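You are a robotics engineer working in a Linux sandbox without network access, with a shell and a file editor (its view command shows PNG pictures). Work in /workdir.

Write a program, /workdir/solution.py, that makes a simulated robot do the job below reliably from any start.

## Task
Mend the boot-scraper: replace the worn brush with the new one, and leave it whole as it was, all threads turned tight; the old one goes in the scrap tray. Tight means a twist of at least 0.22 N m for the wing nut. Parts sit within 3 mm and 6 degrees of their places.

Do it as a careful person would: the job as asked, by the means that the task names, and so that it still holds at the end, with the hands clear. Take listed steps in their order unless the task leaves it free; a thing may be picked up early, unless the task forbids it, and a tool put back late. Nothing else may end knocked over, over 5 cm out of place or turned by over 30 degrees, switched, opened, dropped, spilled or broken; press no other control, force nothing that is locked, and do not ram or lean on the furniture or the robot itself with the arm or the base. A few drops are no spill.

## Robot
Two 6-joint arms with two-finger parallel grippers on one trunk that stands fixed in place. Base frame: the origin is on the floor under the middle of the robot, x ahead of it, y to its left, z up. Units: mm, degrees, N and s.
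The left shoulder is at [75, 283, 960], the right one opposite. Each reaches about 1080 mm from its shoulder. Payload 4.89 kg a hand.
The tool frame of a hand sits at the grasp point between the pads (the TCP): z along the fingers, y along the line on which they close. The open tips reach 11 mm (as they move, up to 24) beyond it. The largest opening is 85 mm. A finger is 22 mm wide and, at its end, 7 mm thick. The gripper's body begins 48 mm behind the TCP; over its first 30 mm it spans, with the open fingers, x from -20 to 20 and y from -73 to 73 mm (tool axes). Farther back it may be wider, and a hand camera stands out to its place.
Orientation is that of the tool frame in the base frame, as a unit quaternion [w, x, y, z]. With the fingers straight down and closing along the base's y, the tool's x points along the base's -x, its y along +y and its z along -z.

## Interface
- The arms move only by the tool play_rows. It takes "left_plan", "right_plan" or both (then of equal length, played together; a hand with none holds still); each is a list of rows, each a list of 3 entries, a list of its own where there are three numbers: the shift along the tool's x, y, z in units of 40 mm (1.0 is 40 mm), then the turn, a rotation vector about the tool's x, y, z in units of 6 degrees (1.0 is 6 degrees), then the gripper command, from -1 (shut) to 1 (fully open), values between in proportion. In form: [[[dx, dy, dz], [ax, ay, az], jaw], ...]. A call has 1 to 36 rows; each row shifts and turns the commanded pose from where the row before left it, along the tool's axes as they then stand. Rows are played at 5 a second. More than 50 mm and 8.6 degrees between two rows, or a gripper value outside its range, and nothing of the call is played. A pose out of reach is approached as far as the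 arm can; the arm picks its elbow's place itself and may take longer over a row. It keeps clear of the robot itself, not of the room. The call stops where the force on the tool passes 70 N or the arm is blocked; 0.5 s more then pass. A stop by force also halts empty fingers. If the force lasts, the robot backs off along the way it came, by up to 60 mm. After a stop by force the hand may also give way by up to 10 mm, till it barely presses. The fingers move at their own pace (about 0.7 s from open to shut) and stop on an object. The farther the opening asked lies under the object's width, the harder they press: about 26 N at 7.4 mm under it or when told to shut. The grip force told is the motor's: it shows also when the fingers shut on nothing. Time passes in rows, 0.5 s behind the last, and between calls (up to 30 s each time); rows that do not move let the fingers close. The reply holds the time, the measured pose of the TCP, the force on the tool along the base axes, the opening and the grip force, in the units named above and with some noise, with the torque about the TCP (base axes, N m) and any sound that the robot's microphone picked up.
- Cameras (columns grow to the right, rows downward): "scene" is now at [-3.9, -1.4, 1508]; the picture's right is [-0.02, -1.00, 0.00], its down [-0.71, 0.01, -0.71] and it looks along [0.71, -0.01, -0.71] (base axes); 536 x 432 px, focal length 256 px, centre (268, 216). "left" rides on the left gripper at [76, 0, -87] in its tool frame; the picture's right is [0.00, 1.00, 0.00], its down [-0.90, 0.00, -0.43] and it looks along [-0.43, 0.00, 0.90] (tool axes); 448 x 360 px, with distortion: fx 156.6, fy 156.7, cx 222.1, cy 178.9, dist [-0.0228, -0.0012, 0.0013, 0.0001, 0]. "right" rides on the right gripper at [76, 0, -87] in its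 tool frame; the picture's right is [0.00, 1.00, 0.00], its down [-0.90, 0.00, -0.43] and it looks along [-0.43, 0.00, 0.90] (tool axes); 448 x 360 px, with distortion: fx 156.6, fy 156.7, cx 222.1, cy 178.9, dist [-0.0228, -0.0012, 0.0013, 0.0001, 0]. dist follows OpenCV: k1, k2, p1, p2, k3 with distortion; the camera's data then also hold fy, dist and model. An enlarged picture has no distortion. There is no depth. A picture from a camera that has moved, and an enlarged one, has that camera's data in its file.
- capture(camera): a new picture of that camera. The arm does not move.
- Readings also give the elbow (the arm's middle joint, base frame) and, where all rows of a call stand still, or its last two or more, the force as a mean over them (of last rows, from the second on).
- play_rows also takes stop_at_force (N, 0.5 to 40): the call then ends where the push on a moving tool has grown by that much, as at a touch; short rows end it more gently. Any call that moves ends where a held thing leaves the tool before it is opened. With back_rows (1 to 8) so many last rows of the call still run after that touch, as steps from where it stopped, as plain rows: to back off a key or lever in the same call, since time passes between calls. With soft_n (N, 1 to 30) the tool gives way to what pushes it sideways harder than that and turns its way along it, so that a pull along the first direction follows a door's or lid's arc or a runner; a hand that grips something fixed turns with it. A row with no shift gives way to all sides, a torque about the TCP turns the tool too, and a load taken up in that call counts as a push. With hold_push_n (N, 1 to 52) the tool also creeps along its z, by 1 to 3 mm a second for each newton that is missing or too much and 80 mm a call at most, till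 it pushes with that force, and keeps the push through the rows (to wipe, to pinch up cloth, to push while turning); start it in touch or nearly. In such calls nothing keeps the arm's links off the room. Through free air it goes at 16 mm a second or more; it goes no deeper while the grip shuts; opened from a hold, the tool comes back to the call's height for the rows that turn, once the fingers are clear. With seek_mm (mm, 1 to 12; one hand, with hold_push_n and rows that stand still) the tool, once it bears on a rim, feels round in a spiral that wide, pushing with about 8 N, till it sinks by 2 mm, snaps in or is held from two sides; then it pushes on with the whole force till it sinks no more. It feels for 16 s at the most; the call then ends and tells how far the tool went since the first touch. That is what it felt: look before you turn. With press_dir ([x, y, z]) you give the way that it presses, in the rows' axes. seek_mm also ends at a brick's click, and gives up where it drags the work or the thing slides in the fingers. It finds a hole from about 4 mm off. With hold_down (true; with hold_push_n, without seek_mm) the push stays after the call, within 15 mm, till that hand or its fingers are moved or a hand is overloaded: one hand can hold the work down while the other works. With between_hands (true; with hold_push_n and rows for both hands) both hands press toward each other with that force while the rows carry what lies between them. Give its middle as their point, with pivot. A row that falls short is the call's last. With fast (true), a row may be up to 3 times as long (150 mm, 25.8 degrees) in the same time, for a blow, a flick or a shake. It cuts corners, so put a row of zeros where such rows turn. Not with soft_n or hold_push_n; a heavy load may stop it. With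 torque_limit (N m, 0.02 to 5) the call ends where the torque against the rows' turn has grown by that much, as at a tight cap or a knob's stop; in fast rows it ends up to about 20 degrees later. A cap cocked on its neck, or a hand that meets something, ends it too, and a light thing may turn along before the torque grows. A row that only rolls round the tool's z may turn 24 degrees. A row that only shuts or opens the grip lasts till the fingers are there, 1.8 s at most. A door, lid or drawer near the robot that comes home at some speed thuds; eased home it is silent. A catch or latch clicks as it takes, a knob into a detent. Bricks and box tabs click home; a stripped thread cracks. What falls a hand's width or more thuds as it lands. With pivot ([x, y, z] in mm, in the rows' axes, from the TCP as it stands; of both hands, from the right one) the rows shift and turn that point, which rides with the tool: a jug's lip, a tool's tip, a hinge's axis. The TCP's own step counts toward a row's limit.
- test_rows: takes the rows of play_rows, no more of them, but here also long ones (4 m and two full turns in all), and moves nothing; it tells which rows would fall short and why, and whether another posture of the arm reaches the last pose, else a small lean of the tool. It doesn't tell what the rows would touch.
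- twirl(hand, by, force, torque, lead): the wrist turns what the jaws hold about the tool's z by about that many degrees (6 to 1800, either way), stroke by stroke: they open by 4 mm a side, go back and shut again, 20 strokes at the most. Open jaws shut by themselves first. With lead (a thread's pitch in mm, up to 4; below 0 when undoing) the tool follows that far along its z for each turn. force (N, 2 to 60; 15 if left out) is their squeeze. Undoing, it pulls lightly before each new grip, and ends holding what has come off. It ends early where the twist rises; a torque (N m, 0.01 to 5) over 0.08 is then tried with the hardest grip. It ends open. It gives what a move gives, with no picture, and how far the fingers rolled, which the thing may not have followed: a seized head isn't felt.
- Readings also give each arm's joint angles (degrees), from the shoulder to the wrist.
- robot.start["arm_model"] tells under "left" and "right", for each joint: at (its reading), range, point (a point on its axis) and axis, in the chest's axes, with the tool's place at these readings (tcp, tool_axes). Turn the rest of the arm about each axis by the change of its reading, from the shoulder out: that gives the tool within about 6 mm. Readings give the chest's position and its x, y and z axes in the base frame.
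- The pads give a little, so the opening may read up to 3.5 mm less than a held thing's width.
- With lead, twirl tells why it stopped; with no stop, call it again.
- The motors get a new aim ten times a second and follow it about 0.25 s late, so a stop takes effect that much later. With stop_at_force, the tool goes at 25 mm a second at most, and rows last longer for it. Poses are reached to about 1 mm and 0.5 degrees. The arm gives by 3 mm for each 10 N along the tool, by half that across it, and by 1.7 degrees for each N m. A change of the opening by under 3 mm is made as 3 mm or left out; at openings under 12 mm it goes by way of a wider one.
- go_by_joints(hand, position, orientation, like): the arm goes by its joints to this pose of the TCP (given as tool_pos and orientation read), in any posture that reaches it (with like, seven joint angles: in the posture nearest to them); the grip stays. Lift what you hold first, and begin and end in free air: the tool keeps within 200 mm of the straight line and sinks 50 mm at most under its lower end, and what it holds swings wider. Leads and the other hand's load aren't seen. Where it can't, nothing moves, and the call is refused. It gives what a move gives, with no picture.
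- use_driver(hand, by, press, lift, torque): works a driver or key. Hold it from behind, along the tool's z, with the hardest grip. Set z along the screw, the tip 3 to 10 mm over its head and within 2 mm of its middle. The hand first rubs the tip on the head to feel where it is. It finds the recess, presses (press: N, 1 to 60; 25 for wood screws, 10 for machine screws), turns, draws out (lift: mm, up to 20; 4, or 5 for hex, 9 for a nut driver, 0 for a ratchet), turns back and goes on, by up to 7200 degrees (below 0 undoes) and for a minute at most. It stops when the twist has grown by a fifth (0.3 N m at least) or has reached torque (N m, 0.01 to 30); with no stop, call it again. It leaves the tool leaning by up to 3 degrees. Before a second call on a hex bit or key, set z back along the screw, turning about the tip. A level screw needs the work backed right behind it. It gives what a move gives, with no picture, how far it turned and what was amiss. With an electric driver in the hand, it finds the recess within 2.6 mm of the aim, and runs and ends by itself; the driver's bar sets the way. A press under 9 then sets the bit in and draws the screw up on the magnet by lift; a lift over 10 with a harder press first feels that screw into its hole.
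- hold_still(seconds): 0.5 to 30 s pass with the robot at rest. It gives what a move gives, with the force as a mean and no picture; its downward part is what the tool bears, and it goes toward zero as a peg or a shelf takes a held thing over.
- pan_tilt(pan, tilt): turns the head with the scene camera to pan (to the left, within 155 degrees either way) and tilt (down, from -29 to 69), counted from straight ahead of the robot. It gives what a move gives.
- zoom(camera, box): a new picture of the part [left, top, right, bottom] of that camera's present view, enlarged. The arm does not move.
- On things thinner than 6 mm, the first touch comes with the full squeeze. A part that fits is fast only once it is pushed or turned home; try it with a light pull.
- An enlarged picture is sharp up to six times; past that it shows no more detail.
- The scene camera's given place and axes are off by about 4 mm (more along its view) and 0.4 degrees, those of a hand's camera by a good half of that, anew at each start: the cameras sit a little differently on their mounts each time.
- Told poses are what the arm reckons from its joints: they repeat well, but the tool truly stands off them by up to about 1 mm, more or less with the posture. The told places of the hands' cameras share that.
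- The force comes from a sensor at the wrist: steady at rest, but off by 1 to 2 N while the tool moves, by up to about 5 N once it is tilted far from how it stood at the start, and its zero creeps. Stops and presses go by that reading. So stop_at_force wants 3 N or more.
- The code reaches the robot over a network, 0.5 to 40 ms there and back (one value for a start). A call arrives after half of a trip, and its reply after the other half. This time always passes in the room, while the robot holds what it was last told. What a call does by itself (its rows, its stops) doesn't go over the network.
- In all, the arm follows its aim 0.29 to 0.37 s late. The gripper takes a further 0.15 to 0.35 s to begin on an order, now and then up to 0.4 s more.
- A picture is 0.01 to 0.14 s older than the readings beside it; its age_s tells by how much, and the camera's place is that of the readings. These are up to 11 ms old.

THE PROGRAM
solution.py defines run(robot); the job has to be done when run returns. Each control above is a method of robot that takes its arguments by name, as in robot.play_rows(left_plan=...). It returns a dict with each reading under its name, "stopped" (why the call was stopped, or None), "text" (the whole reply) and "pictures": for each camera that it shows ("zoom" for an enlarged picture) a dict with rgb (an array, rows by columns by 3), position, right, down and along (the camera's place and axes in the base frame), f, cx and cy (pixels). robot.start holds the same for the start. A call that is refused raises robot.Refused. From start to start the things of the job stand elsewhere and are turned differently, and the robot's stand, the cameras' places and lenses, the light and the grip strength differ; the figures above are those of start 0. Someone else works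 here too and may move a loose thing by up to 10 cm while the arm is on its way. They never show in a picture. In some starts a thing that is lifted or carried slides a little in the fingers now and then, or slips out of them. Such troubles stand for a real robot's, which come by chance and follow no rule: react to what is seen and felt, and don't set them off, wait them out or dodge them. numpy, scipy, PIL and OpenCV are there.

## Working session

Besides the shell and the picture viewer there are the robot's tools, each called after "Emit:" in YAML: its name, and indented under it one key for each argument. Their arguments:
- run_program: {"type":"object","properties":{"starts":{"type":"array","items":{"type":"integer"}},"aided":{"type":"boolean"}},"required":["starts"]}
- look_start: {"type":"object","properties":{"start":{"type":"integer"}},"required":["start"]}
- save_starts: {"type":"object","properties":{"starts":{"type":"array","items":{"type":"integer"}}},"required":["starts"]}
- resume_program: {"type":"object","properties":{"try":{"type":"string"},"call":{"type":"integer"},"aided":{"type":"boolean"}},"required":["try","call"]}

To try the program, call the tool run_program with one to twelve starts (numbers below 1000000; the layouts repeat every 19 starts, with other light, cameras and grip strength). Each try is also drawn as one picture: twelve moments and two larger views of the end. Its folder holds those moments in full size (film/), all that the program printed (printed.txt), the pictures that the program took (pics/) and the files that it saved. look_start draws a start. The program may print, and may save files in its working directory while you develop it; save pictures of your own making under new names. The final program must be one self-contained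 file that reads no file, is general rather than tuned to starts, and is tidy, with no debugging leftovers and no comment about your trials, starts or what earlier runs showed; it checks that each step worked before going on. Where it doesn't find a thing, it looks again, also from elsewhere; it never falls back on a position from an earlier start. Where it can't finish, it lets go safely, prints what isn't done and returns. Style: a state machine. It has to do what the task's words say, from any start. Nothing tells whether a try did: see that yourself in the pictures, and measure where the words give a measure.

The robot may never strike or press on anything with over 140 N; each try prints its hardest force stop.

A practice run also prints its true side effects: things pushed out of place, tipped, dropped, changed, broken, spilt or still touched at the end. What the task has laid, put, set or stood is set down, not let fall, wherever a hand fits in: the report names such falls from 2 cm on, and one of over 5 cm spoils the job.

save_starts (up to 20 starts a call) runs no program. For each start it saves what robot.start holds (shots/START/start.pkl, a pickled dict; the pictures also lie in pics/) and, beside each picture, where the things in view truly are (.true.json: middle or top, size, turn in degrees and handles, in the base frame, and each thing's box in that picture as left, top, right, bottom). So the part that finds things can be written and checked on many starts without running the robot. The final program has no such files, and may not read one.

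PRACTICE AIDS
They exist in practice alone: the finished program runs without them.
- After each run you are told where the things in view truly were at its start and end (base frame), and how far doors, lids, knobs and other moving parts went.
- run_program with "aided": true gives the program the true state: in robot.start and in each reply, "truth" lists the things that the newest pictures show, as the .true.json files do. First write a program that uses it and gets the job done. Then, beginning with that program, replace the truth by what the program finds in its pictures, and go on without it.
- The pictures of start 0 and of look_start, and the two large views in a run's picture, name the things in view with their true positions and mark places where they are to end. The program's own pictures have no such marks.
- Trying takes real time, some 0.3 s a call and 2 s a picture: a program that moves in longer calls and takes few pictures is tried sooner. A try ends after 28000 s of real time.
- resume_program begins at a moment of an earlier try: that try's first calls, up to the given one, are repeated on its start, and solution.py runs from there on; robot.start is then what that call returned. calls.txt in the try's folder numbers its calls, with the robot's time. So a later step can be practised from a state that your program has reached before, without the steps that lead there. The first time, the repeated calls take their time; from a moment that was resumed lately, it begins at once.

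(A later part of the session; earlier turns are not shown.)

View /workdir/pics/m.png

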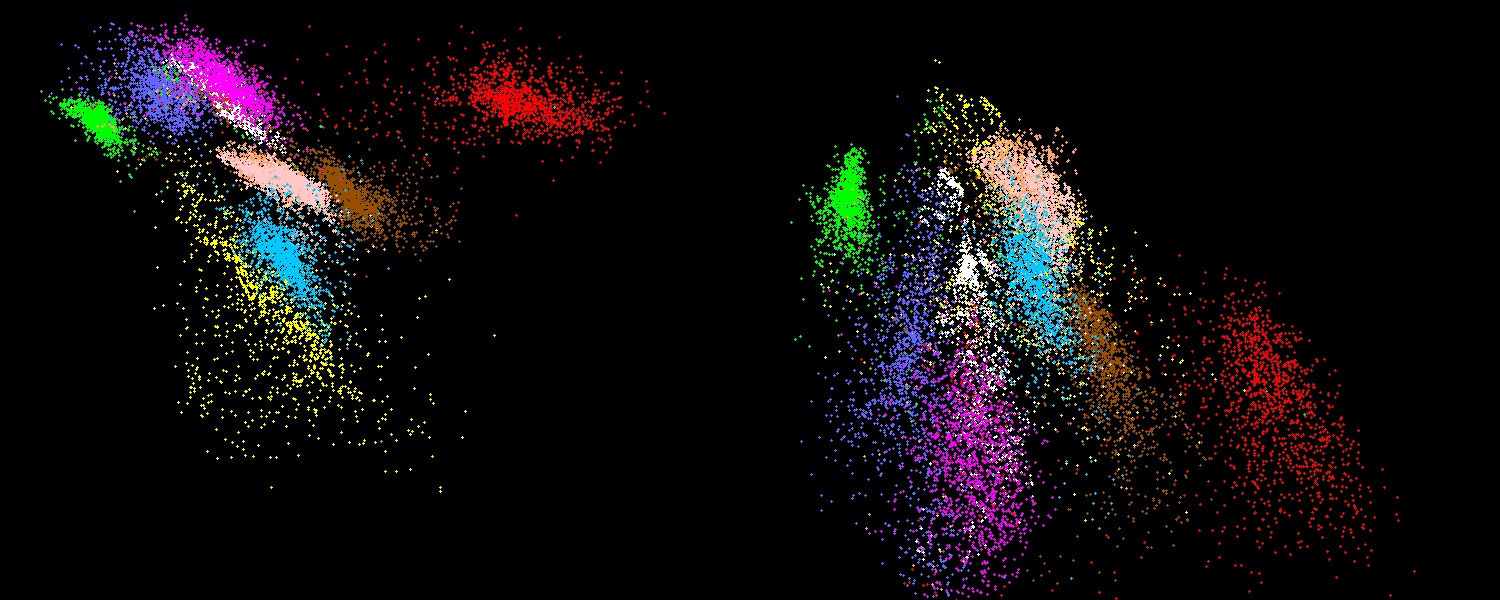

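```bash
cd /workdir && ls && ls src dev && wc -l src/*.py && cat src/a_geom.py src/b_models.py
```

```text
dev
pics
runs
shots
solution.py
src
start0
dev:
build.py
cases.py
common.py
drop.py
ed.py
exp1.py
lg.sh
lib0.py
mont.py
showfit.py
src_v1
src_v2
t1.py
t10.py
t11.py
t12.py
t2.py
t3.py
t4.py
t5.py
t6.py
t7.py
t8.py
t9.py
tail.py
true018.pkl
vis.py
x1.py
x2.py
x3.py
x4.py
x4all.py

src:
a_geom.py
b_models.py
c_view.py
d_colour.py
dl_locate.py
e_arm.py
f_things.py
g_sight.py
h_job.py
   98 src/a_geom.py
  222 src/b_models.py
  199 src/c_view.py
   89 src/d_colour.py
   73 src/dl_locate.py
  193 src/e_arm.py
   53 src/f_things.py
  221 src/g_sight.py
  419 src/h_job.py
 1567 total
"""Mends a boot-scraper: the worn brush is exchanged for the new one.

Units are mm, degrees, N and N m. Poses are 4 x 4 matrices along the axes of the robot's base,
with heights counted from the top of the bench.
"""
import itertools
from dataclasses import dataclass

import cv2
import numpy as np
from scipy import ndimage
from scipy.spatial import ConvexHull
from scipy.spatial.transform import Rotation

BENCH_HEIGHT = 740.0        # nominal; each hand measures it by touch
PLATE_TOP = 12.0
BOARD_THICKNESS = 18.0
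BLOCK_HEIGHT = 70.0
BLOCK_TOP = PLATE_TOP + BOARD_THICKNESS + BLOCK_HEIGHT
STUD_TOP = 106.5
STUD_SHOULDER = 96.2        # where the thread gives way to the thicker shank
STUD_OFFSET = 105.0
THREAD_PITCH = 1.25
TRAY_FLOOR = 4.0


class Trouble(Exception):
    """A step did not go as it was meant to."""


# ---------------------------------------------------------------- poses

DOWN = np.diag([-1.0, 1.0, -1.0, 1.0])


def pose(position=(0, 0, 0), turn=(0, 0, 0)):
    """A pose from a position and a rotation vector."""
    matrix = np.eye(4)
    matrix[:3, :3] = cv2.Rodrigues(np.radians(np.asarray(turn, float)))[0]
    matrix[:3, 3] = position
    return matrix


def upright(position, yaw):
    return pose(position, (0, 0, yaw))


def hand_pose(height, yaw=0.0, lean=0.0):
    """The tool over a thing's origin, fingers down. A positive lean lifts the hand's camera."""
    return upright((0, 0, height), yaw) @ pose(turn=(0, lean, 0)) @ DOWN


def nudge(delta):
    return pose(delta[:3], delta[3:6])


def inverse(matrix):
    return np.linalg.inv(matrix)


def apply(matrix, points):
    return np.asarray(points, float) @ matrix[:3, :3].T + matrix[:3, 3]


def shifted(matrix, x=0.0, y=0.0, z=0.0):
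    """The pose moved along the base's axes."""
    return pose((x, y, z)) @ matrix


def at_height(matrix, height):
    return shifted(matrix, z=height - matrix[2, 3])


def turn_of(matrix):
    return np.degrees(Rotation.from_matrix(matrix[:3, :3]).as_rotvec())


def yaw_of(matrix):
    return np.degrees(np.arctan2(matrix[1, 0] - matrix[0, 1], matrix[0, 0] + matrix[1, 1]))


def tilt_of(matrix):
    return np.degrees(np.arccos(np.clip(matrix[2, 2], -1, 1)))


def wrap(angle, period=360.0):
    return (angle + period / 2) % period - period / 2


def distance(a, b):
    """The level distance between two poses."""
    return float(np.hypot(*(a[:2, 3] - b[:2, 3])))


def angle_between(a, b):
    return float(np.linalg.norm(turn_of(inverse(a) @ b)))


# ---------------------------------------------------------------- shapes of the things

class Shape:
    """Convex solids of known colours, with samples on their edges, their surfaces and their tops.

    An edge sample is a point, a tangent and, where it shows only as an outline, the surface's normal.
    A surface sample is a point, its normal and the index of its solid.
    """

    def __init__(self, spacing):
        self.spacing = spacing
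        self.solids, self.colours, self.patches = [], [], []
        self.corners = np.zeros((0, 3))
        self.edges = np.zeros((0, 9))
        self.surface = np.zeros((0, 7))

    @property
    def centre(self):
        return (self.corners.min(0) + self.corners.max(0)) / 2

    @property
    def radius(self):
        return np.linalg.norm(self.corners - self.centre, axis=1).max()

    @property
    def girths(self):
        """How far it reaches from each of its axes."""
        squares = (self.corners - self.centre) ** 2
        return np.sqrt((squares.sum(1, keepdims=True) - squares).max(0))

    def solid(self, colour, corners):
        hull = ConvexHull(corners)
        triangles = hull.points[hull.simplices]
        areas = np.linalg.norm(np.cross(*np.diff(triangles, axis=1).swapaxes(0, 1)), axis=1).cumsum() / 2
        faces = np.searchsorted(areas, np.arange(0, areas[-1] - 1e-6, (1.5 * self.spacing) ** 2), "right")
        points = (triangles[faces] * RANDOM.dirichlet((1, 1, 1), len(faces))[..., None]).sum(1)
        samples = np.column_stack([points, hull.equations[faces, :3], np.full(len(faces), len(self.solids))])
        planes = np.unique(hull.equations.round(6), axis=0)
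        self.surface = np.vstack([self.surface[gap(self.surface[:, :3], [planes]) > 0.1],
                                  samples[gap(points, self.solids) > 0.1]])
        self.solids.append(planes)
        self.colours.append(colour)
        self.corners = np.vstack([self.corners, hull.points[np.sort(hull.vertices)]])

    def line(self, a, b, normal=(0, 0, 0)):
        a, b = np.asarray(a, float), np.asarray(b, float)
        length = np.linalg.norm(b - a)
        count = max(1, int(length / self.spacing))
        points = a + np.outer((np.arange(count) + 0.5) / count, b - a)
        rest = np.tile(np.concatenate([(b - a) / length, normal]), (count, 1))
        self.edges = np.vstack([self.edges, np.hstack([points, rest])])

    def circle(self, centre, radius):
        points = centre + radius * SPOKES
        self.edges = np.vstack([self.edges, np.hstack([points, np.cross([0, 0, 1], SPOKES), 0 * SPOKES])])
        return points

    def barrel(self, radius, z0, z1):
        for spoke in SPOKES:
            self.line(radius * spoke + (0, 0, z0), radius * spoke + (0, 0, z1), spoke)

    def prism(self, colour, outline, y0, y1, edged=True):
        """An outline in x and z, drawn out along y."""
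        near, far = ([(x, y, z) for x, z in outline] for y in (y0, y1))
        self.solid(colour, near + far)
        for i in range(len(outline) if edged else 0):
            self.line(near[i - 1], near[i])
            self.line(far[i - 1], far[i])
            self.line(near[i], far[i])

    def box(self, colour, x, y, z, edged=True):
        self.prism(colour, [(x[0], z[0]), (x[1], z[0]), (x[1], z[1]), (x[0], z[1])], *y, edged)

    def rim(self, x, y, z, rounding):
        """The straight parts of a level rectangle with rounded corners."""
        for side in (0, 1):
            self.line((x[side], y[0] + rounding, z), (x[side], y[1] - rounding, z))
            self.line((x[0] + rounding, y[side], z), (x[1] - rounding, y[side], z))

    def patch(self, colour, x, y, z, hollow=None):
        """A level rectangle of one colour, or a band of width `hollow` along its border."""
        grid = np.array(list(itertools.product(
            *(np.linspace(lo, hi, int((hi - lo) / self.spacing) + 2) for lo, hi in (x, y)), [z])))
        if hollow:
            inside = np.minimum(grid[:, :2] - (x[0], y[0]), (x[1], y[1]) - grid[:, :2]).min(1)
            grid = grid[inside <= hollow]
        self.patches.append((colour, grid))


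RANDOM = np.random.default_rng(0)
SPOKES = np.array([(np.cos(angle), np.sin(angle), 0.0) for angle in np.radians(np.arange(0, 360, 15))])


def nut_shape():
    """The wings lie along x."""
    shape = Shape(1.2)
    shape.solid("brass", np.vstack([shape.circle((0, 0, 0), 8.0), shape.circle((0, 0, 9.4), 8.0),
                                    shape.circle((0, 0, 10.2), 7.3)]))
    shape.circle((0, 0, 10.2), 4.3)
    shape.circle((0, 0, 0), 4.3)
    shape.barrel(8.0, 0, 9.4)
    wing = [(6, 0), (19.6, 10.5), (20, 19.4), (17.2, 22), (12, 22), (6.1, 10.2)]
    for sign in (1, -1):
        shape.prism("brass", [(sign * x, z) for x, z in wing], -2.05, 2.05)
        shape.patch("brass", sorted((sign * 10, sign * 18)), (-1, 1), 16)
        shape.patch("bench", sorted((sign * 14, sign * 26)), (-14, 14), 0, hollow=2)
    shape.patch("brass", (-5, 5), (-6, 6), 8, hollow=2)
    shape.patch("bench", (-32, 32), (-24, 24), 0, hollow=4)
    return shape


def block_shape():
    """A side brush; its bristles point along x."""
    shape = Shape(3.0)
    shape.box("wood", (-20, 20), (-27, 27), (0, BLOCK_HEIGHT))
    shape.box("red", (20, 43), (-24, 24), (27, 66), edged=False)
    shape.circle((0, 0, BLOCK_HEIGHT), 5.0)
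    shape.circle((0, 0, 0), 5.0)
    shape.patch("wood", (-17, 17), (-24, 24), BLOCK_HEIGHT, hollow=10)
    shape.patch("red", (24, 39), (-21, 21), 62)
    shape.patch("bench", (-36, 58), (-43, 43), 0, hollow=10)
    return shape


def brush_shape(board, bristles):
    """It lies along x."""
    shape = Shape(4.0)
    shape.box(board, (-125, 125), (-27, 27), (0, BOARD_THICKNESS))
    shape.box(bristles, (-78, 78), (-27, 27), (BOARD_THICKNESS, 42), edged=False)
    for sign in (1, -1):
        shape.circle((sign * STUD_OFFSET, 0, BOARD_THICKNESS), 5.0)
        shape.patch(board, sorted((sign * 84, sign * 122)), (-24, 24), BOARD_THICKNESS)
    shape.patch(bristles, (-72, 72), (-22, 22), 36)
    shape.patch("bench", (-143, 143), (-45, 45), 0, hollow=13)
    return shape


def scraper_shape():
    """The studs stand on y, and the blade runs along them at negative x."""
    shape = Shape(5.0)
    shape.box("dark", (-86, 59), (-145, 145), (0, PLATE_TOP), edged=False)
    shape.box("dark", (-60, -56), (-125, 125), (PLATE_TOP, 53), edged=False)
    for sign in (1, -1):
        shape.box("dark", (-31, 31), (sign * 127, sign * 135), (PLATE_TOP, 62), edged=False)
        shape.box("dark", (-4, 4), sign * STUD_OFFSET + np.array([-4, 4]), (PLATE_TOP, STUD_TOP), edged=False)
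    shape.rim((-86, 59), (-145, 145), PLATE_TOP / 2, 25)
    shape.patch("dark", (-83, 56), (-142, 142), PLATE_TOP, hollow=14)
    shape.patch("bench", (-104, 77), (-163, 163), 0, hollow=14)
    return shape


def tray_shape():
    """It lies along x."""
    shape = Shape(5.0)
    shape.box("brown", (-150, 150), (-55, 55), (0, TRAY_FLOOR), edged=False)
    for sign in (1, -1):
        shape.box("brown", (-150, 150), (sign * 51, sign * 55), (TRAY_FLOOR, 30), edged=False)
        shape.box("brown", (sign * 146, sign * 150), (-51, 51), (TRAY_FLOOR, 30), edged=False)
    shape.rim((-150, 150), (-55, 55), 30, 15)
    shape.patch("brown", (-146, 146), (-51, 51), 30, hollow=18)
    shape.patch("bench", (-168, 168), (-73, 73), 0, hollow=14)
    return shape


def stud_shape():
    """The threaded tip; the origin is on its top."""
    shape = Shape(1.0)
    shape.solid("white", np.vstack([shape.circle((0, 0, 0), 3.0), shape.circle((0, 0, -1), 4.0),
                                    4.0 * SPOKES - (0, 0, 7)]))
    shape.barrel(4.0, -6, -1)
    return shape


def gripper_solids(opening):
    """What hides things from the hand's camera, in the tool's axes."""
    shape, half = Shape(4.0), opening / 2
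    tip = fingertip_reach(opening)
    for sign in (1, -1):
        shape.box("dark", (-12, 12), (sign * (half + 0.3), sign * (half + 9)), (tip - 39, tip + 1), edged=False)
        link = [(half + 2, tip - 26), (half + 20, tip - 26), (half + 33, tip - 50), (60, -85), (5, -85)]
        shape.solid("dark", [(x, sign * y, z) for y, z in link for x in (-21, 21)])
    shape.box("dark", (-36, 36), (-45, 45), (-140, -66), edged=False)
    return shape.solids


def fingertip_reach(opening):
    """How far the fingertips stand beyond the tool's origin."""
    return float(np.interp(opening, (0, 16, 32, 54, 70, 85), (24, 24, 23.2, 19.7, 16, 11)))


def gap(points, solids):
    """How far each point is from the nearest of the solids, at the least; below zero inside."""
    gaps = np.full(points.shape[:-1], np.inf)
    for planes in solids:
        gaps = np.minimum(gaps, (points @ planes[:, :3].T + planes[:, 3]).max(-1))
    return gaps


def first_hit(starts, ends, planes):
    """At what share of its length each line enters the solid; infinite where it does not."""
    start = starts @ planes[:, :3].T + planes[:, 3] + 0.12
    rate = (ends - starts) @ planes[:, :3].T
    rate[np.abs(rate) < 1e-9] = 1e-9
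    crossing = -start / rate
    enter = np.where(rate < 0, crossing, 0).max(-1).clip(0)
    leave = np.where(rate > 0, crossing, 1).min(-1).clip(None, 1)
    return np.where(enter < leave, enter, np.inf)


def hidden(points, eye, solids):
    """Which points have one of the solids between them and the eye."""
    covered = np.zeros(len(points), bool)
    for planes in solids:
        covered |= first_hit(points, eye, planes) < 1
    return covered


def placed(solids, at):
    """The solids' planes, carried to a pose."""
    return [planes @ inverse(at) for planes in solids]
```

```bash
cd /workdir && cat src/c_view.py src/d_colour.py src/dl_locate.py
```

```text
# ---------------------------------------------------------------- pictures

class View:
    """A picture with its camera. `mount` corrects the camera's told pose, in the camera's axes."""

    def __init__(self, picture, bench, mount=None, blockers=()):
        self.rgb = np.asarray(picture["rgb"], np.float32)
        self.told = np.eye(4)
        axes = np.array([picture["right"], picture["down"], picture["along"]], float).T
        self.told[:3, :3] = Rotation.from_matrix(axes).as_matrix()
        self.told[:3, 3] = np.subtract(picture["position"], (0, 0, bench))
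        self.mount = np.zeros(6) if mount is None else mount
        self.focal = np.array([picture["f"], picture.get("fy") or picture["f"]], float)
        self.centre = np.array([picture["cx"], picture["cy"]], float) - 0.5
        self.dist = picture.get("dist")
        self.size = np.array(self.rgb.shape[1::-1])
        self.blockers = list(blockers)
        self.smooth = cv2.GaussianBlur(np.sqrt(self.rgb + 8), (0, 0), 0.8)

    def camera(self, mount=None):
        return self.told @ nudge(self.mount if mount is None else mount)

    def eye(self):
        return self.camera()[:3, 3]

    def pixels(self, points, mount=None):
        local = apply(inverse(self.camera(mount)), points)
        flat = local[..., :2] / np.maximum(local[..., 2:], 1.0)
        if self.dist is not None:
            k1, k2, p1, p2, k3 = self.dist
            x, y = flat[..., 0].clip(-2.5, 2.5), flat[..., 1].clip(-2.5, 2.5)
            r2 = np.minimum(x * x + y * y, 6.0)
            gain = 1 + r2 * (k1 + r2 * (k2 + r2 * k3))
            flat = np.stack([x * gain + 2 * p1 * x * y + p2 * (r2 + 2 * x * x),
                             y * gain + 2 * p2 * x * y + p1 * (r2 + 2 * y * y)], -1)
        return flat * self.focal + self.centre

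    def sees(self, points, margin=4):
        """Which points lie in the picture and behind none of the blockers."""
        pixels = self.pixels(points)
        inside = ((pixels > margin) & (pixels < self.size - 1 - margin)).all(-1)
        return inside & ~hidden(points, self.eye(), self.blockers)

    def scale(self, point):
        """Pixels per mm at a point."""
        return self.focal[0] / max(apply(inverse(self.camera()), point)[2], 1.0)

    def box_round(self, points, margin):
        """The zoom box that shows the points with a margin (mm) round them."""
        pixels = self.pixels(points).clip(0, self.size)
        low, high = pixels.min(0), pixels.max(0)
        span = high - low + 2 * margin * self.scale(np.mean(points, axis=0))
        half = self.size * np.clip((span / self.size).max(), 1 / 6, 1) / 2
        middle = np.clip((low + high) / 2, half, self.size - half)
        return [int(round(value)) for value in (*(middle - half), *(middle + half))]


def sample(image, pixels, border=cv2.BORDER_REPLICATE):
    """The image's values at an array of pixels."""
    flat = pixels.reshape(-1, 2).astype(np.float32)
    padded = np.vstack([flat, np.zeros((-len(flat) % 512, 2), np.float32)]).reshape(-1, 512, 2)
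    values = cv2.remap(image, padded, None, cv2.INTER_LINEAR, borderMode=border)
    return values.reshape(-1, *image.shape[2:])[:len(flat)].reshape(pixels.shape[:-1] + image.shape[2:])


# ---------------------------------------------------------------- measuring by edges

def visible_edges(shape, at, view):
    """The shape's edge samples that the view shows, with their normals in the picture."""
    points, tangents, surfaces = shape.edges[:, :3], shape.edges[:, 3:6], shape.edges[:, 6:]
    eye = apply(inverse(at), view.eye())
    across = np.cross(eye - points, tangents)
    outline = np.abs((across * surfaces).sum(1)) > 0.99 * np.linalg.norm(across, axis=1)
    along = view.pixels(apply(at, points + 0.1 * tangents)) - view.pixels(apply(at, points))
    length = np.linalg.norm(along, axis=1)
    keep = (outline | ~surfaces.any(1)) & (length > 0.03 * view.scale(at[:3, 3]))
    keep &= ~hidden(points, eye, shape.solids) & view.sees(apply(at, points))
    along = along[keep] / length[keep, None]
    return points[keep], np.stack([-along[:, 1], along[:, 0]], 1)


def nearest_edges(view, pixels, normals, reach):
    """For each pixel the offset of the likeliest edge along its normal, and how clear that is (0 to 1)."""
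    offsets = np.arange(-np.ceil(reach) - 1, np.ceil(reach) + 1.01, 0.5)
    tangents = np.stack([normals[:, 1], -normals[:, 0]], 1)
    line = pixels[:, None] + offsets[:, None] * normals[:, None]
    colours = sum(sample(view.smooth, line + side * tangents[:, None]) for side in (-1.2, 0, 1.2)) / 3
    contrast = np.linalg.norm(colours[:, 2:] - colours[:, :-2], axis=2)
    offsets, left, middle, right = offsets[2:-2], contrast[:, :-2], contrast[:, 1:-1], contrast[:, 2:]
    clearness = (middle ** 2 / (middle ** 2 + 0.5 ** 2)) * ((middle >= left) & (middle > right))
    merit = clearness * np.sqrt(middle) * np.exp(-1.5 * (offsets / reach) ** 2)
    pick = np.arange(len(pixels)), merit.argmax(1)
    bend = np.minimum(left[pick] - 2 * middle[pick] + right[pick], -1e-6)
    between = np.clip(0.5 * (left[pick] - right[pick]) / bend, -0.5, 0.5)
    return offsets[pick[1]] + 0.5 * between, clearness[pick]


def fit_edges(shape, start, views, spread, axes=None, reaches=(2.0, 1.2, 0.8, 0.5, 0.4), mount_spread=()):
    """Moves the shape until its edges lie on those in the views.

    `spread` tells how far it may stray from `start` along and about the `axes` (a pose; by default
    the base's axes at the shape); `reaches` are the search widths (mm) of the passes. With
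    `mount_spread`, the views' shared mount correction is fitted as well.
    Returns the pose and the share of the edges that were matched.
    """
    axes = pose(start[:3, 3]) if axes is None else axes
    local = inverse(axes) @ start
    spreads = np.concatenate([spread, mount_spread]).clip(1e-4)
    state = np.concatenate([np.zeros(6), views[0].mount])[:len(spreads)]
    matched = 0.0
    for reach in reaches:
        at, found = axes @ nudge(state) @ local, []
        for view in views:
            points, normals = visible_edges(shape, at, view)
            if len(points) >= 12:
                pixels, width = view.pixels(apply(at, points)), max(reach * view.scale(at[:3, 3]), 1.6)
                offsets, clearness = nearest_edges(view, pixels, normals, width)
                found.append((view, points, normals, pixels + offsets[:, None] * normals, clearness, width))
        if not found:
            return start, 0.0

        def misses(values):
            trial, mount = axes @ nudge(values) @ local, values[6:] if len(mount_spread) else None
            return np.concatenate([((view.pixels(apply(trial, points), mount) - goals) * normals).sum(1) / width
                                   for view, points, normals, goals, _, width in found])

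        clearness = np.concatenate([entry[4] for entry in found])
        miss = misses(state)
        slopes = np.stack([(misses(state + 0.01 * unit) - miss) / 0.01 for unit in np.eye(len(state))], 1)
        step = np.zeros(len(state))
        for cut in (1.0, 0.7, 0.5, 0.4, 0.3, 0.3):
            weights = clearness / (1 + ((miss + slopes @ step) / cut) ** 2) ** 2
            step = -np.linalg.solve(slopes.T @ (slopes * weights[:, None]) + np.diag(spreads ** -2.0),
                                    slopes.T @ (weights * miss) + state / spreads ** 2)
        state += step
        if len(mount_spread):
            views[0].mount[:] = state[6:]
        matched = float(np.mean(clearness * (np.abs(miss + slopes @ step) < 0.6)))
    return axes @ nudge(state) @ local, matched


def search_edges(shape, start, view, ranges, axes=None):
    """The pose with most edge contrast on a grid round `start`; `ranges` are the grid's half widths."""
    axes = pose(start[:3, 3]) if axes is None else axes
    step = max(shape.spacing / 2, max(ranges[:3]) / 18)
    turn_step = np.degrees(1.5 * step / np.linalg.norm(shape.corners, axis=1).max())
    grids = [np.linspace(-half, half, 2 * int(np.ceil(half / size)) + 1)
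             for half, size in zip(ranges, [step] * 3 + [turn_step] * 3)]
    shifts = np.array(list(itertools.product(*grids[:3]))) @ axes[:3, :3].T
    turned = [axes @ pose(turn=turn) @ inverse(axes) @ start for turn in itertools.product(*grids[3:])]
    dx, dy = (cv2.Sobel(view.smooth, cv2.CV_32F, *order, scale=0.125) for order in ((1, 0), (0, 1)))
    tensor = np.stack([(dx * dx).sum(2), (dx * dy).sum(2), (dy * dy).sum(2)], 2)
    tensor /= tensor[..., :1] + tensor[..., 2:] + 0.2
    tensor = cv2.GaussianBlur(tensor, (0, 0), max(0.35 * step * view.scale(start[:3, 3]), 0.5))
    scores = np.zeros((len(turned), len(shifts)))
    for row, at in zip(scores, turned):
        points, normals = visible_edges(shape, at, view)
        if len(points) >= 12:
            every = max(1, len(points) // 90)
            points, (nx, ny) = points[::every], normals[::every].T
            values = sample(tensor, view.pixels(apply(at, points) + shifts[:, None]), cv2.BORDER_CONSTANT)
            across = values[..., 0] * nx * nx + 2 * values[..., 1] * nx * ny + values[..., 2] * ny * ny
            row[:] = (2 * across - values[..., 0] - values[..., 2]).mean(1)
    turn, shift = np.unravel_index(scores.argmax(), scores.shape)
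    return shifted(turned[turn], *shifts[shift])


def measure(shape, start, view, ranges, axes=None):
    """Searches for the shape near `start` and fits it; returns the pose and the matched share."""
    best = search_edges(shape, start, view, ranges, axes)
    step = max(shape.spacing / 2, max(ranges[:3]) / 18)
    reaches = [max(share * step, 0.4) for share in (1.4, 1.0, 0.6, 0.4, 0.3)]
    return fit_edges(shape, best, [view], np.minimum(ranges, 3.0), axes, reaches)


# ---------------------------------------------------------------- measuring by the bristles' pattern

class Tufts:
    """The pattern of a brush's tufts, on the half that the hand's camera sees."""

    def __init__(self, view, at):
        near = np.sign(apply(inverse(at), view.eye())[0])
        self.hole = pose((near * STUD_OFFSET, 0, BOARD_THICKNESS))
        self.grid = np.stack(np.meshgrid(near * np.arange(-10.0, 75), np.arange(-21.0, 22), [41.0]), -1)[:, :, 0]
        self.known = self.pattern(view, at)

    def pattern(self, view, at):
        values = sample(view.smooth, view.pixels(apply(at, self.grid))).sum(-1)
        values -= cv2.GaussianBlur(values, (0, 0), 4)
        return values / np.sqrt(cv2.GaussianBlur(values * values, (0, 0), 4) + 0.1)

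    def pitched(self, view, at, reach):
        """The brush tipped about its near hole until the pattern matches, and how well it does."""
        trials = [at @ self.hole @ pose(turn=(0, pitch, 0)) @ inverse(self.hole)
                  for pitch in np.linspace(-reach, reach, 121)]
        scores = [np.mean(self.known * self.pattern(view, trial)) for trial in trials]
        return trials[int(np.argmax(scores))], max(scores)


# ---------------------------------------------------------------- finding by colours

# Log red over green, log blue over green and log brightness, each against the bench: middles, spreads.
COLOURS = {
    "bench": ((0.0, 0.0, -0.1), (0.09, 0.11, 0.45)),
    "wood": ((0.48, -0.26, 0.05), (0.13, 0.14, 0.38)),
    "straw": ((0.54, -0.62, -0.55), (0.13, 0.22, 0.6)),
    "brown": ((0.66, -0.3, -0.85), (0.14, 0.16, 0.35)),
    "red": ((1.05, 0.1, -0.8), (0.25, 0.2, 0.55)),
    "dark": ((0.24, 0.08, -1.25), (0.17, 0.18, 0.55)),
    "white": ((0.2, 0.14, 0.5), (0.13, 0.13, 0.4)),
}
MIXTURES = {"brass": ("wood", "straw", "brown"), "worn": ("dark", "brown")}
UNSEEN = 0.25


def colour_shares(view, blur, bench_pixels):
    """For each colour how likely each pixel is to show it. The green of the bench sets the white balance."""
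    logs = np.log(cv2.GaussianBlur(view.rgb, (0, 0), max(0.6, blur)) + 6)
    tones = np.stack([logs[..., 0] - logs[..., 1], logs[..., 2] - logs[..., 1], logs[..., 1]], -1)
    found = sample(tones, bench_pixels)
    green = found[(found[:, 0] < -0.03) & (found[:, 1] < -0.03) & (found[:, 2] > 3.7)]
    tones -= np.median(green, axis=0) if len(green) > 20 else (-0.2, -0.2, 4.7)
    odds = {name: np.exp(-0.5 * (((tones - mean) / spread) ** 2).sum(-1)).astype(np.float32)
            for name, (mean, spread) in COLOURS.items()}
    total = sum(odds.values()) + 0.004
    shares = {name: value / total for name, value in odds.items()}
    return shares | {name: sum(shares[colour] for colour in mixed) for name, mixed in MIXTURES.items()}


class Plan:
    """A view laid out as a map of the bench round a place, with each cell's likely colour."""

    def __init__(self, view, middle, halves, cell):
        self.view, self.cell = view, cell
        lines = [centre + np.arange(-half, half + 1e-6, cell) for centre, half in zip(middle, halves)]
        self.grid = np.stack(np.meshgrid(*lines, [0.0], indexing="ij"), -1)[:, :, 0]
        self.layers = {}
        self.shares = colour_shares(view, 0.3 * cell * view.scale((*middle, 0)), view.pixels(self.grid[self.seen(0.0)]))

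    def seen(self, height):
        return self.view.sees((self.grid + (0, 0, height)).reshape(-1, 3), 1).reshape(self.grid.shape[:2])

    def layer(self, colour, height):
        """How likely each cell is to show the colour, at a height."""
        if (colour, height) not in self.layers:
            values = sample(self.shares[colour], self.view.pixels(self.grid + (0, 0, height)))
            self.layers[colour, height] = np.where(self.seen(height), values, UNSEEN).astype(np.float32)
        return self.layers[colour, height]

    def find(self, shape, yaws, avoid=()):
        """The upright pose at which the shape's patches show their colours best, and how well (0 to 1)."""
        eye = self.view.eye() - self.grid.mean((0, 1))
        reach = int(max(np.linalg.norm(points[:, :2], axis=1).max() for _, points in shape.patches) / self.cell) + 1
        allowed = np.ones(self.grid.shape[:2], bool)
        for other in avoid:
            allowed &= np.linalg.norm(self.grid[..., :2] - other[:2, 3], axis=-1) > 25
        best = (None, 0.0)
        for yaw in yaws:
            turn, logs = upright((0, 0, 0), yaw), []
            for colour, points in shape.patches:
                shown = points[~hidden(points + (0, 0, 0.2), apply(turn.T, eye), shape.solids)]
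                shown = points if colour != "bench" and len(shown) < 4 else shown
                if len(shown):
                    kernel = np.zeros((2 * reach + 1, 2 * reach + 1), np.float32)
                    cells = np.rint(apply(turn, shown)[:, :2] / self.cell).astype(int) + reach
                    np.add.at(kernel, tuple(cells.T), 1 / len(shown))
                    mean = cv2.filter2D(self.layer(colour, points[0, 2]), -1, kernel, borderType=cv2.BORDER_CONSTANT)
                    logs.append(np.log(mean.clip(0.02)))
            scores = np.exp(np.mean(logs, axis=0)) * allowed
            peak = np.unravel_index(scores.argmax(), scores.shape)
            if scores[peak] > best[1]:
                best = (upright(self.grid[peak], yaw), float(scores[peak]))
        return best

    def bench_top(self):
        """The green of the bench, as a shape."""
        areas = ndimage.label(ndimage.binary_opening(self.layer("bench", 0.0) > 0.5))[0]
        cells = self.grid[areas == np.bincount(areas[areas > 0], minlength=1).argmax()]
        shape = Shape(100.0)
        shape.solid("bench", np.vstack([cells, cells - (0, 0, 30)]))
        return shape

    def clearance(self):
        """For each cell how far it is to the nearest thing that is not bare bench."""
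        bare = ndimage.median_filter(self.layer("bench", 0.0), 3) > 0.4
        return ndimage.distance_transform_edt(np.pad(bare, 1))[1:-1, 1:-1] * self.cell


# ---------------------------------------------------------------- finding a part that lies anyhow

class Clues:
    """What a view tells of a missing part: per pixel +1 where one of its colours shows that the known
    things do not account for, -1 where that colour does not show, and 0 where there is no telling."""

    def __init__(self, view, shape, known):
        self.view = view
        pixels = np.stack(np.meshgrid(*(np.arange(0, size, 2) for size in view.size)), -1)
        ends = apply(view.camera(), 2000 * np.dstack([(pixels - view.centre) / view.focal, np.ones(pixels.shape[:2])]))
        solids = [(None, planes) for planes in view.blockers]
        solids += [pair for other, at in known for pair in zip(other.colours, placed(other.solids, at))]
        hits = np.stack([first_hit(view.eye(), ends, planes) for _, planes in solids])
        self.depth = 2000 * hits.min(0).clip(None, 1).astype(np.float32)
        shown = np.where(self.depth < 2000, np.array([str(colour) for colour, _ in solids])[hits.argmin(0)], "None")
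        shares = colour_shares(view, 1.0, pixels[shown == "bench"])
        blur = int(4 * view.focal[0] / np.median(self.depth) / 2) + 1
        layers = []
        for colour in shape.colours:
            like = [name for name in {*COLOURS, *MIXTURES} if tones_of(name) & tones_of(colour)] + ["None"]
            unaccounted = ~ndimage.binary_dilation(np.isin(shown, like), iterations=blur)
            share = shares[colour][::2, ::2]
            layers.append(share * unaccounted - (1 - share))
        self.layers = np.stack(layers).astype(np.float32)

    def at(self, points, solids):
        """The clues for points of the part's solids."""
        columns, rows = np.moveaxis(np.rint(self.view.pixels(points) / 2).astype(int), -1, 0)
        inside = (rows >= 0) & (rows < self.depth.shape[0]) & (columns >= 0) & (columns < self.depth.shape[1])
        rows, columns = rows * inside, columns * inside
        shown = inside & (apply(inverse(self.view.camera()), points)[..., 2] < self.depth[rows, columns] + 4)
        return self.layers[solids, rows, columns] * shown


def tones_of(colour):
    return set(MIXTURES.get(colour, [colour]))


def likeness_of(shape, turns, centres, clues, count):
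    """How well each pose, given as a turn and a place for the shape's centre, agrees with the clues (-1 to 1)."""
    samples = shape.surface[::max(1, len(shape.surface) // count)]
    matrices = turns.as_matrix().swapaxes(1, 2)
    points, normals = (samples[:, :3] - shape.centre) @ matrices + centres[:, None], samples[:, 3:6] @ matrices
    scores = -4.0 * (points[..., 2] < -shape.spacing)
    for clue in clues:
        sight = clue.view.eye() - centres[:, None]
        facing = ((normals * sight).sum(-1) / np.linalg.norm(sight, axis=-1)).clip(0)
        scores += 4 * facing * clue.at(points, samples[:, 6].astype(int)) / len(clues)
    return scores.mean(1)


def likely_poses(shape, clues, middle, halves):
    """The poses within a box that agree best with the clues, best first, each with its likeness."""
    spots = middle + RANDOM.uniform(-1, 1, (60000, 3)) * halves
    spots = spots[spots[:, 2] > 0]
    promise = np.mean([np.max([clue.at(spots, solid) for solid in range(len(shape.solids))], 0) for clue in clues], 0)
    spots = spots[np.argsort(-promise)[:1000]]
    turns = Rotation.random(6000, RANDOM)
    centres = spots[(len(spots) * RANDOM.random(6000) ** 2).astype(int)] - turns.apply(
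        0.5 * (RANDOM.choice(shape.surface[:, :3], 6000) - shape.centre))
    for keep, count, step in ((400, 60, 0.3), (150, 100, 0.16), (60, 200, 0.08), (30, 400, 0.04)):
        scores = likeness_of(shape, turns, centres, clues, count)
        best = np.argsort(-scores)[:keep]
        turns, centres, scores = turns[best], centres[best], scores[best]
        for _ in range(24):
            steps = step * RANDOM.normal(size=(2, keep, 3)) * (RANDOM.random((2, keep, 3)) < 0.5)
            tried = turns * Rotation.from_rotvec(steps[0] * shape.radius / shape.girths), centres + 0.6 * shape.radius * steps[1]
            found = likeness_of(shape, *tried, clues, count)
            better = (found > scores)[:, None]
            turns = Rotation.from_quat(np.where(better, tried[0].as_quat(), turns.as_quat()))
            centres, scores = np.where(better, tried[1], centres), np.maximum(found, scores)
    return [(pose(centres[i], np.degrees(turns[i].as_rotvec())) @ pose(-shape.centre), scores[i])
            for i in np.argsort(-scores)]
```

```bash
cd /workdir && cat src/e_arm.py src/f_things.py
```

```text
# ---------------------------------------------------------------- the arms

OPEN = 85.0
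ARM_LENGTH, WRIST_OFFSET, WRIST_LINK, HAND_LENGTH = 817.0, 134.0, 100.0, 242.0
WRIST_TURN = 165.0          # either way from the arm's plane
TRAVEL_HEIGHT = 150.0       # of an empty hand over the scraper


class Arm:
    """One arm with its gripper and camera."""

    def __init__(self, robot, side):
        self.robot, self.side = robot, side
        self.sign = 1 if side == "left" else -1
        self.shoulder = np.add(robot.start["chest position"], robot.start["arm_model"][side]["point"][0])
        self.reading = robot.start
        self.lead = np.eye(4)
        self.opening = OPEN
        self.bench = BENCH_HEIGHT
        self.mount = np.zeros(6)
        self.calibrated = False
        self.resting = False
        self.held = None
        self.lens = View(robot.start["pictures"][side], self.bench, self.mount)
        self.lens.told = inverse(self.tool) @ self.lens.told

    def read(self, name):
        return np.array(self.reading[f"{self.side}_{name}"], float)

    @property
    def tool(self):
        tool = pose(self.read("tool_pos") - (0, 0, self.bench))
        tool[:3, :3] = Rotation.from_quat(np.roll(self.read("orientation"), -1)).as_matrix()
        return tool

    @property
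    def aim(self):
        """The commanded pose. The tool follows it in steps of about a millimetre and half a degree."""
        return self.tool @ self.lead

    @property
    def width(self):
        return float(self.read("grip_width"))

    # reach

    def wrist(self, tool):
        """The wrist as seen from the shoulder, and the bearing of the arm's plane."""
        wrist = apply(tool, (0, 0, -HAND_LENGTH)) + (0, 0, self.bench) - self.shoulder
        aside = np.arcsin(min(WRIST_OFFSET / np.hypot(*wrist[:2]), 1.0))
        return wrist, np.degrees(np.arctan2(wrist[1], wrist[0]) + self.sign * aside)

    def spare_reach(self, tool):
        wrist, bearing = self.wrist(tool)
        outward, normal, _ = upright((0, 0, 0), bearing)[:3, :3].T
        link = np.cross(tool[:3, 2], normal)
        forearm_end = wrist - WRIST_LINK * link / np.linalg.norm(link)
        return ARM_LENGTH - np.hypot(forearm_end @ outward, forearm_end[2])

    def within_reach(self, tool):
        """The pose, drawn toward the shoulder as far as needed."""
        while self.spare_reach(tool) < 6:
            wrist = self.wrist(tool)[0]
            tool = shifted(tool, *(-3 * wrist[:2] / np.hypot(*wrist[:2])))
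        return tool

    def twist(self, tool):
        """How far the hand is turned from the arm's plane."""
        return wrap(yaw_of(tool @ DOWN) - self.wrist(tool)[1])

    # rows

    def row(self, shift=(0, 0, 0), turn=(0, 0, 0)):
        return [[float(mm) / 40 for mm in shift], [float(angle) / 6 for angle in turn], 2 * self.opening / OPEN - 1]

    def way_to(self, goal, step, least=1):
        """Poses along a straight line; the hand turns the way that its wrist allows."""
        ends = []
        for tool in (self.aim, goal):
            yaw = self.wrist(tool)[1] + self.twist(tool)
            ends.append(np.array([*tool[:3, 3], *turn_of(upright((0, 0, 0), -yaw) @ tool @ DOWN), yaw]))
        change = ends[1] - ends[0]
        needed = max(np.linalg.norm(change[:3]) / step, (np.linalg.norm(change[3:6]) + abs(change[6])) / 8, least)
        return [upright(point[:3], point[6]) @ pose(turn=point[3:6]) @ DOWN
                for point in np.linspace(*ends, int(np.ceil(needed)) + 1)[1:]]

    def rows_along(self, way):
        return [self.row(move[:3, 3], turn_of(move)) for move in (inverse(a) @ b for a, b in zip([self.aim, *way], way))]

    def roll_rows(self, angle, step=22.5, pitch=0.0):
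        """Rows that roll the hand; a positive angle drives a right-hand thread in."""
        count = int(np.ceil(abs(angle) / step - 1e-6))
        return [self.row((0, 0, pitch * angle / 360 / count), (0, 0, angle / count)) for _ in range(count)]

    def play(self, rows, pressing=False, **options):
        """Plays rows; tells whether the stop asked for in the options ended them.

        Unless the hand ends `pressing` on something, the aim is known to lie close by the tool.
        """
        self.resting = False
        for first in range(0, len(rows), 36):
            batch, aim = rows[first:first + 36], self.aim
            try:
                self.reading = self.robot.play_rows(**{f"{self.side}_plan": batch}, **options)
            except self.robot.Refused as refusal:
                raise Trouble(f"a move was refused: {refusal}")
            stopped = self.reading["stopped"]
            for shift, turn, _ in batch:
                aim = aim @ pose(np.multiply(shift, 40), np.multiply(turn, 6))
            self.lead = np.eye(4) if stopped or "hold_push_n" in options else inverse(self.tool) @ aim
            if not pressing:
                self.lead = pose(0.7 * self.lead[:3, 3].clip(-1, 1), 0.7 * turn_of(self.lead).clip(-0.5, 0.5))
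            if self.held and (self.width < 6 or "left the tool" in (stopped or "")):
                raise Trouble(f"the {self.held.name} left the fingers")
            if stopped and not options:
                raise Trouble(f"the {self.side} arm was stopped: {stopped}")
            if stopped:
                return True
        return False

    # moves

    def move(self, goal, step=40.0):
        """Moves to the goal through free air."""
        self.play(self.rows_along(self.way_to(goal, step)))
        if np.linalg.norm(self.tool[:3, 3] - goal[:3, 3]) > 10:
            raise Trouble(f"the {self.side} hand did not get to its goal")

    def feel(self, goal, force, step=1.0):
        """Moves slowly toward the goal; tells whether it met that force on the way."""
        return self.play(self.rows_along(self.way_to(goal, step)), stop_at_force=force)

    def wiggle(self, goal, radius):
        """Creeps to the goal, stepping aside and back in eight directions on the way."""
        way = self.way_to(goal, 1.0, 32)
        asides = radius * SPOKES[9 * (np.arange(len(way)) // 4) % 24] * (np.arange(len(way)) % 4 < 2)[:, None]
        self.play(self.rows_along([shifted(tool, *aside) for tool, aside in zip(way, asides)]), pressing=True)

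    def safe_height(self):
        """The height of the tool at which the hand and its load pass over the scraper."""
        if not self.held:
            return TRAVEL_HEIGHT
        lowest = apply(self.tool @ self.held.in_hand, self.held.shape.corners)[:, 2].min()
        return max(self.tool[2, 3] - lowest + STUD_TOP + 8, TRAVEL_HEIGHT - 10)

    def rise(self):
        if self.tool[2, 3] < self.safe_height() - 3:
            self.move(at_height(self.tool, self.safe_height()), 25)

    def travel(self, goal):
        """Goes to the goal, over the top of the work unless it is close by."""
        if distance(self.tool, goal) > 25 or angle_between(self.tool, goal) > 20:
            self.rise()
            if goal[2, 3] < self.safe_height() - 3:
                self.move(at_height(goal, self.safe_height()))
        self.move(goal, 30 if self.held else 40)

    def grip(self, opening):
        if opening != self.opening:
            self.opening = opening
            self.play([self.row()])

    def shut_on(self, width, name):
        self.grip(0.0)
        if abs(self.width - width) > 4:
            raise Trouble(f"the fingers did not get the {name}")

    def wring(self, angle):
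        """Rolls the hand a little further in, and tells the torque with which it is then held back."""
        self.play(self.roll_rows(angle) + [self.row()] * 3, pressing=True)
        return -float(self.read("ft_torque") @ self.tool[:3, 2])

    # camera

    def look(self, points=None, margin=0.0, past_load=True):
        """A picture: the whole view, or enlarged round the points."""
        if points is None:
            picture = self.robot.capture(camera=self.side)["pictures"][self.side]
        else:
            box = self.lens.box_round(apply(inverse(self.tool), points), margin)
            picture = self.robot.zoom(camera=self.side, box=box)["pictures"]["zoom"]
        blockers = placed(gripper_solids(self.width), self.tool)
        if self.held and past_load:
            blockers += placed(self.held.shape.solids, self.tool @ self.held.in_hand)
        return View(picture, self.bench, self.mount, blockers)

    def aimed_at(self, tool, point, ahead, aside=(0, 0)):
        """The pose shifted so that the camera has the point that far ahead of it, then by `aside`."""
        camera = (tool @ self.lens.camera())[:2, 3]
        backward = tool[:2, 0] / np.hypot(*tool[:2, 0])
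        return self.within_reach(shifted(tool, *(point[:2] + ahead * backward + aside[:2] - camera)))


# ---------------------------------------------------------------- the things of the job

@dataclass(frozen=True)
class Kind:
    """How a kind of part is taken."""
    width: float            # between the pads
    opening: float          # of the fingers round it
    grip_height: float      # of the tool over its foot
    grip_yaws: tuple
    hover: float            # of the tool over the grip, for a look
    press: float            # that tells that it has come down
    leans: tuple            # of the tool, to gain reach
    holes: tuple = ((0, 0, 0),)


NUT = Kind(40.0, 58.0, 25.0, (90, -90), 35.0, 3.0, (0,))
BLOCK = Kind(54.0, 70.0, 58.0, (0,), 70.0, 4.0, (0, -10, 10, -16, 16))
BRUSH = Kind(54.0, 66.0, 25.0, (0, 180), 130.0, 7.0, (0, 10, 15, 20, 25, 30), ((-STUD_OFFSET, 0, 0), (STUD_OFFSET, 0, 0)))
HUB_WIDTH, HUB_OPENING, HUB_GRIP_HEIGHT = 16.0, 52.0, 26.5


class Thing:
    """Something on the bench. `period` is the turn after which it looks the same,
    and `likeness` how well its colours have to match for it to count as found."""

    def __init__(self, name, shape, period, likeness=0.38):
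        self.name, self.shape, self.period, self.likeness = name, shape, period, likeness
        self.at = None
        self.measured = False

    def corners(self):
        return apply(self.at, self.shape.corners)


class Part(Thing):
    """A part of the scraper. `seat` is its place in the scraper's axes; `stud` is +1, -1 or 0 for both.

    `where` is one of "seat", "thread", "hand", "bench" and "tray".
    """

    def __init__(self, name, kind, shape, arm, stud, height, where="seat"):
        super().__init__(name, shape, 360 // len(kind.grip_yaws))
        self.kind, self.arm, self.stud, self.where = kind, arm, stud, where
        self.seat = upright((0, stud * STUD_OFFSET, height), -90 * (stud or 1))
        self.parking = None
        self.in_hand = None
        self.tufts = None

    def feet(self):
        """The heights of the held part's holes, at their lower rims."""
        return apply(self.arm.tool @ self.in_hand, self.kind.holes)[:, 2]
```

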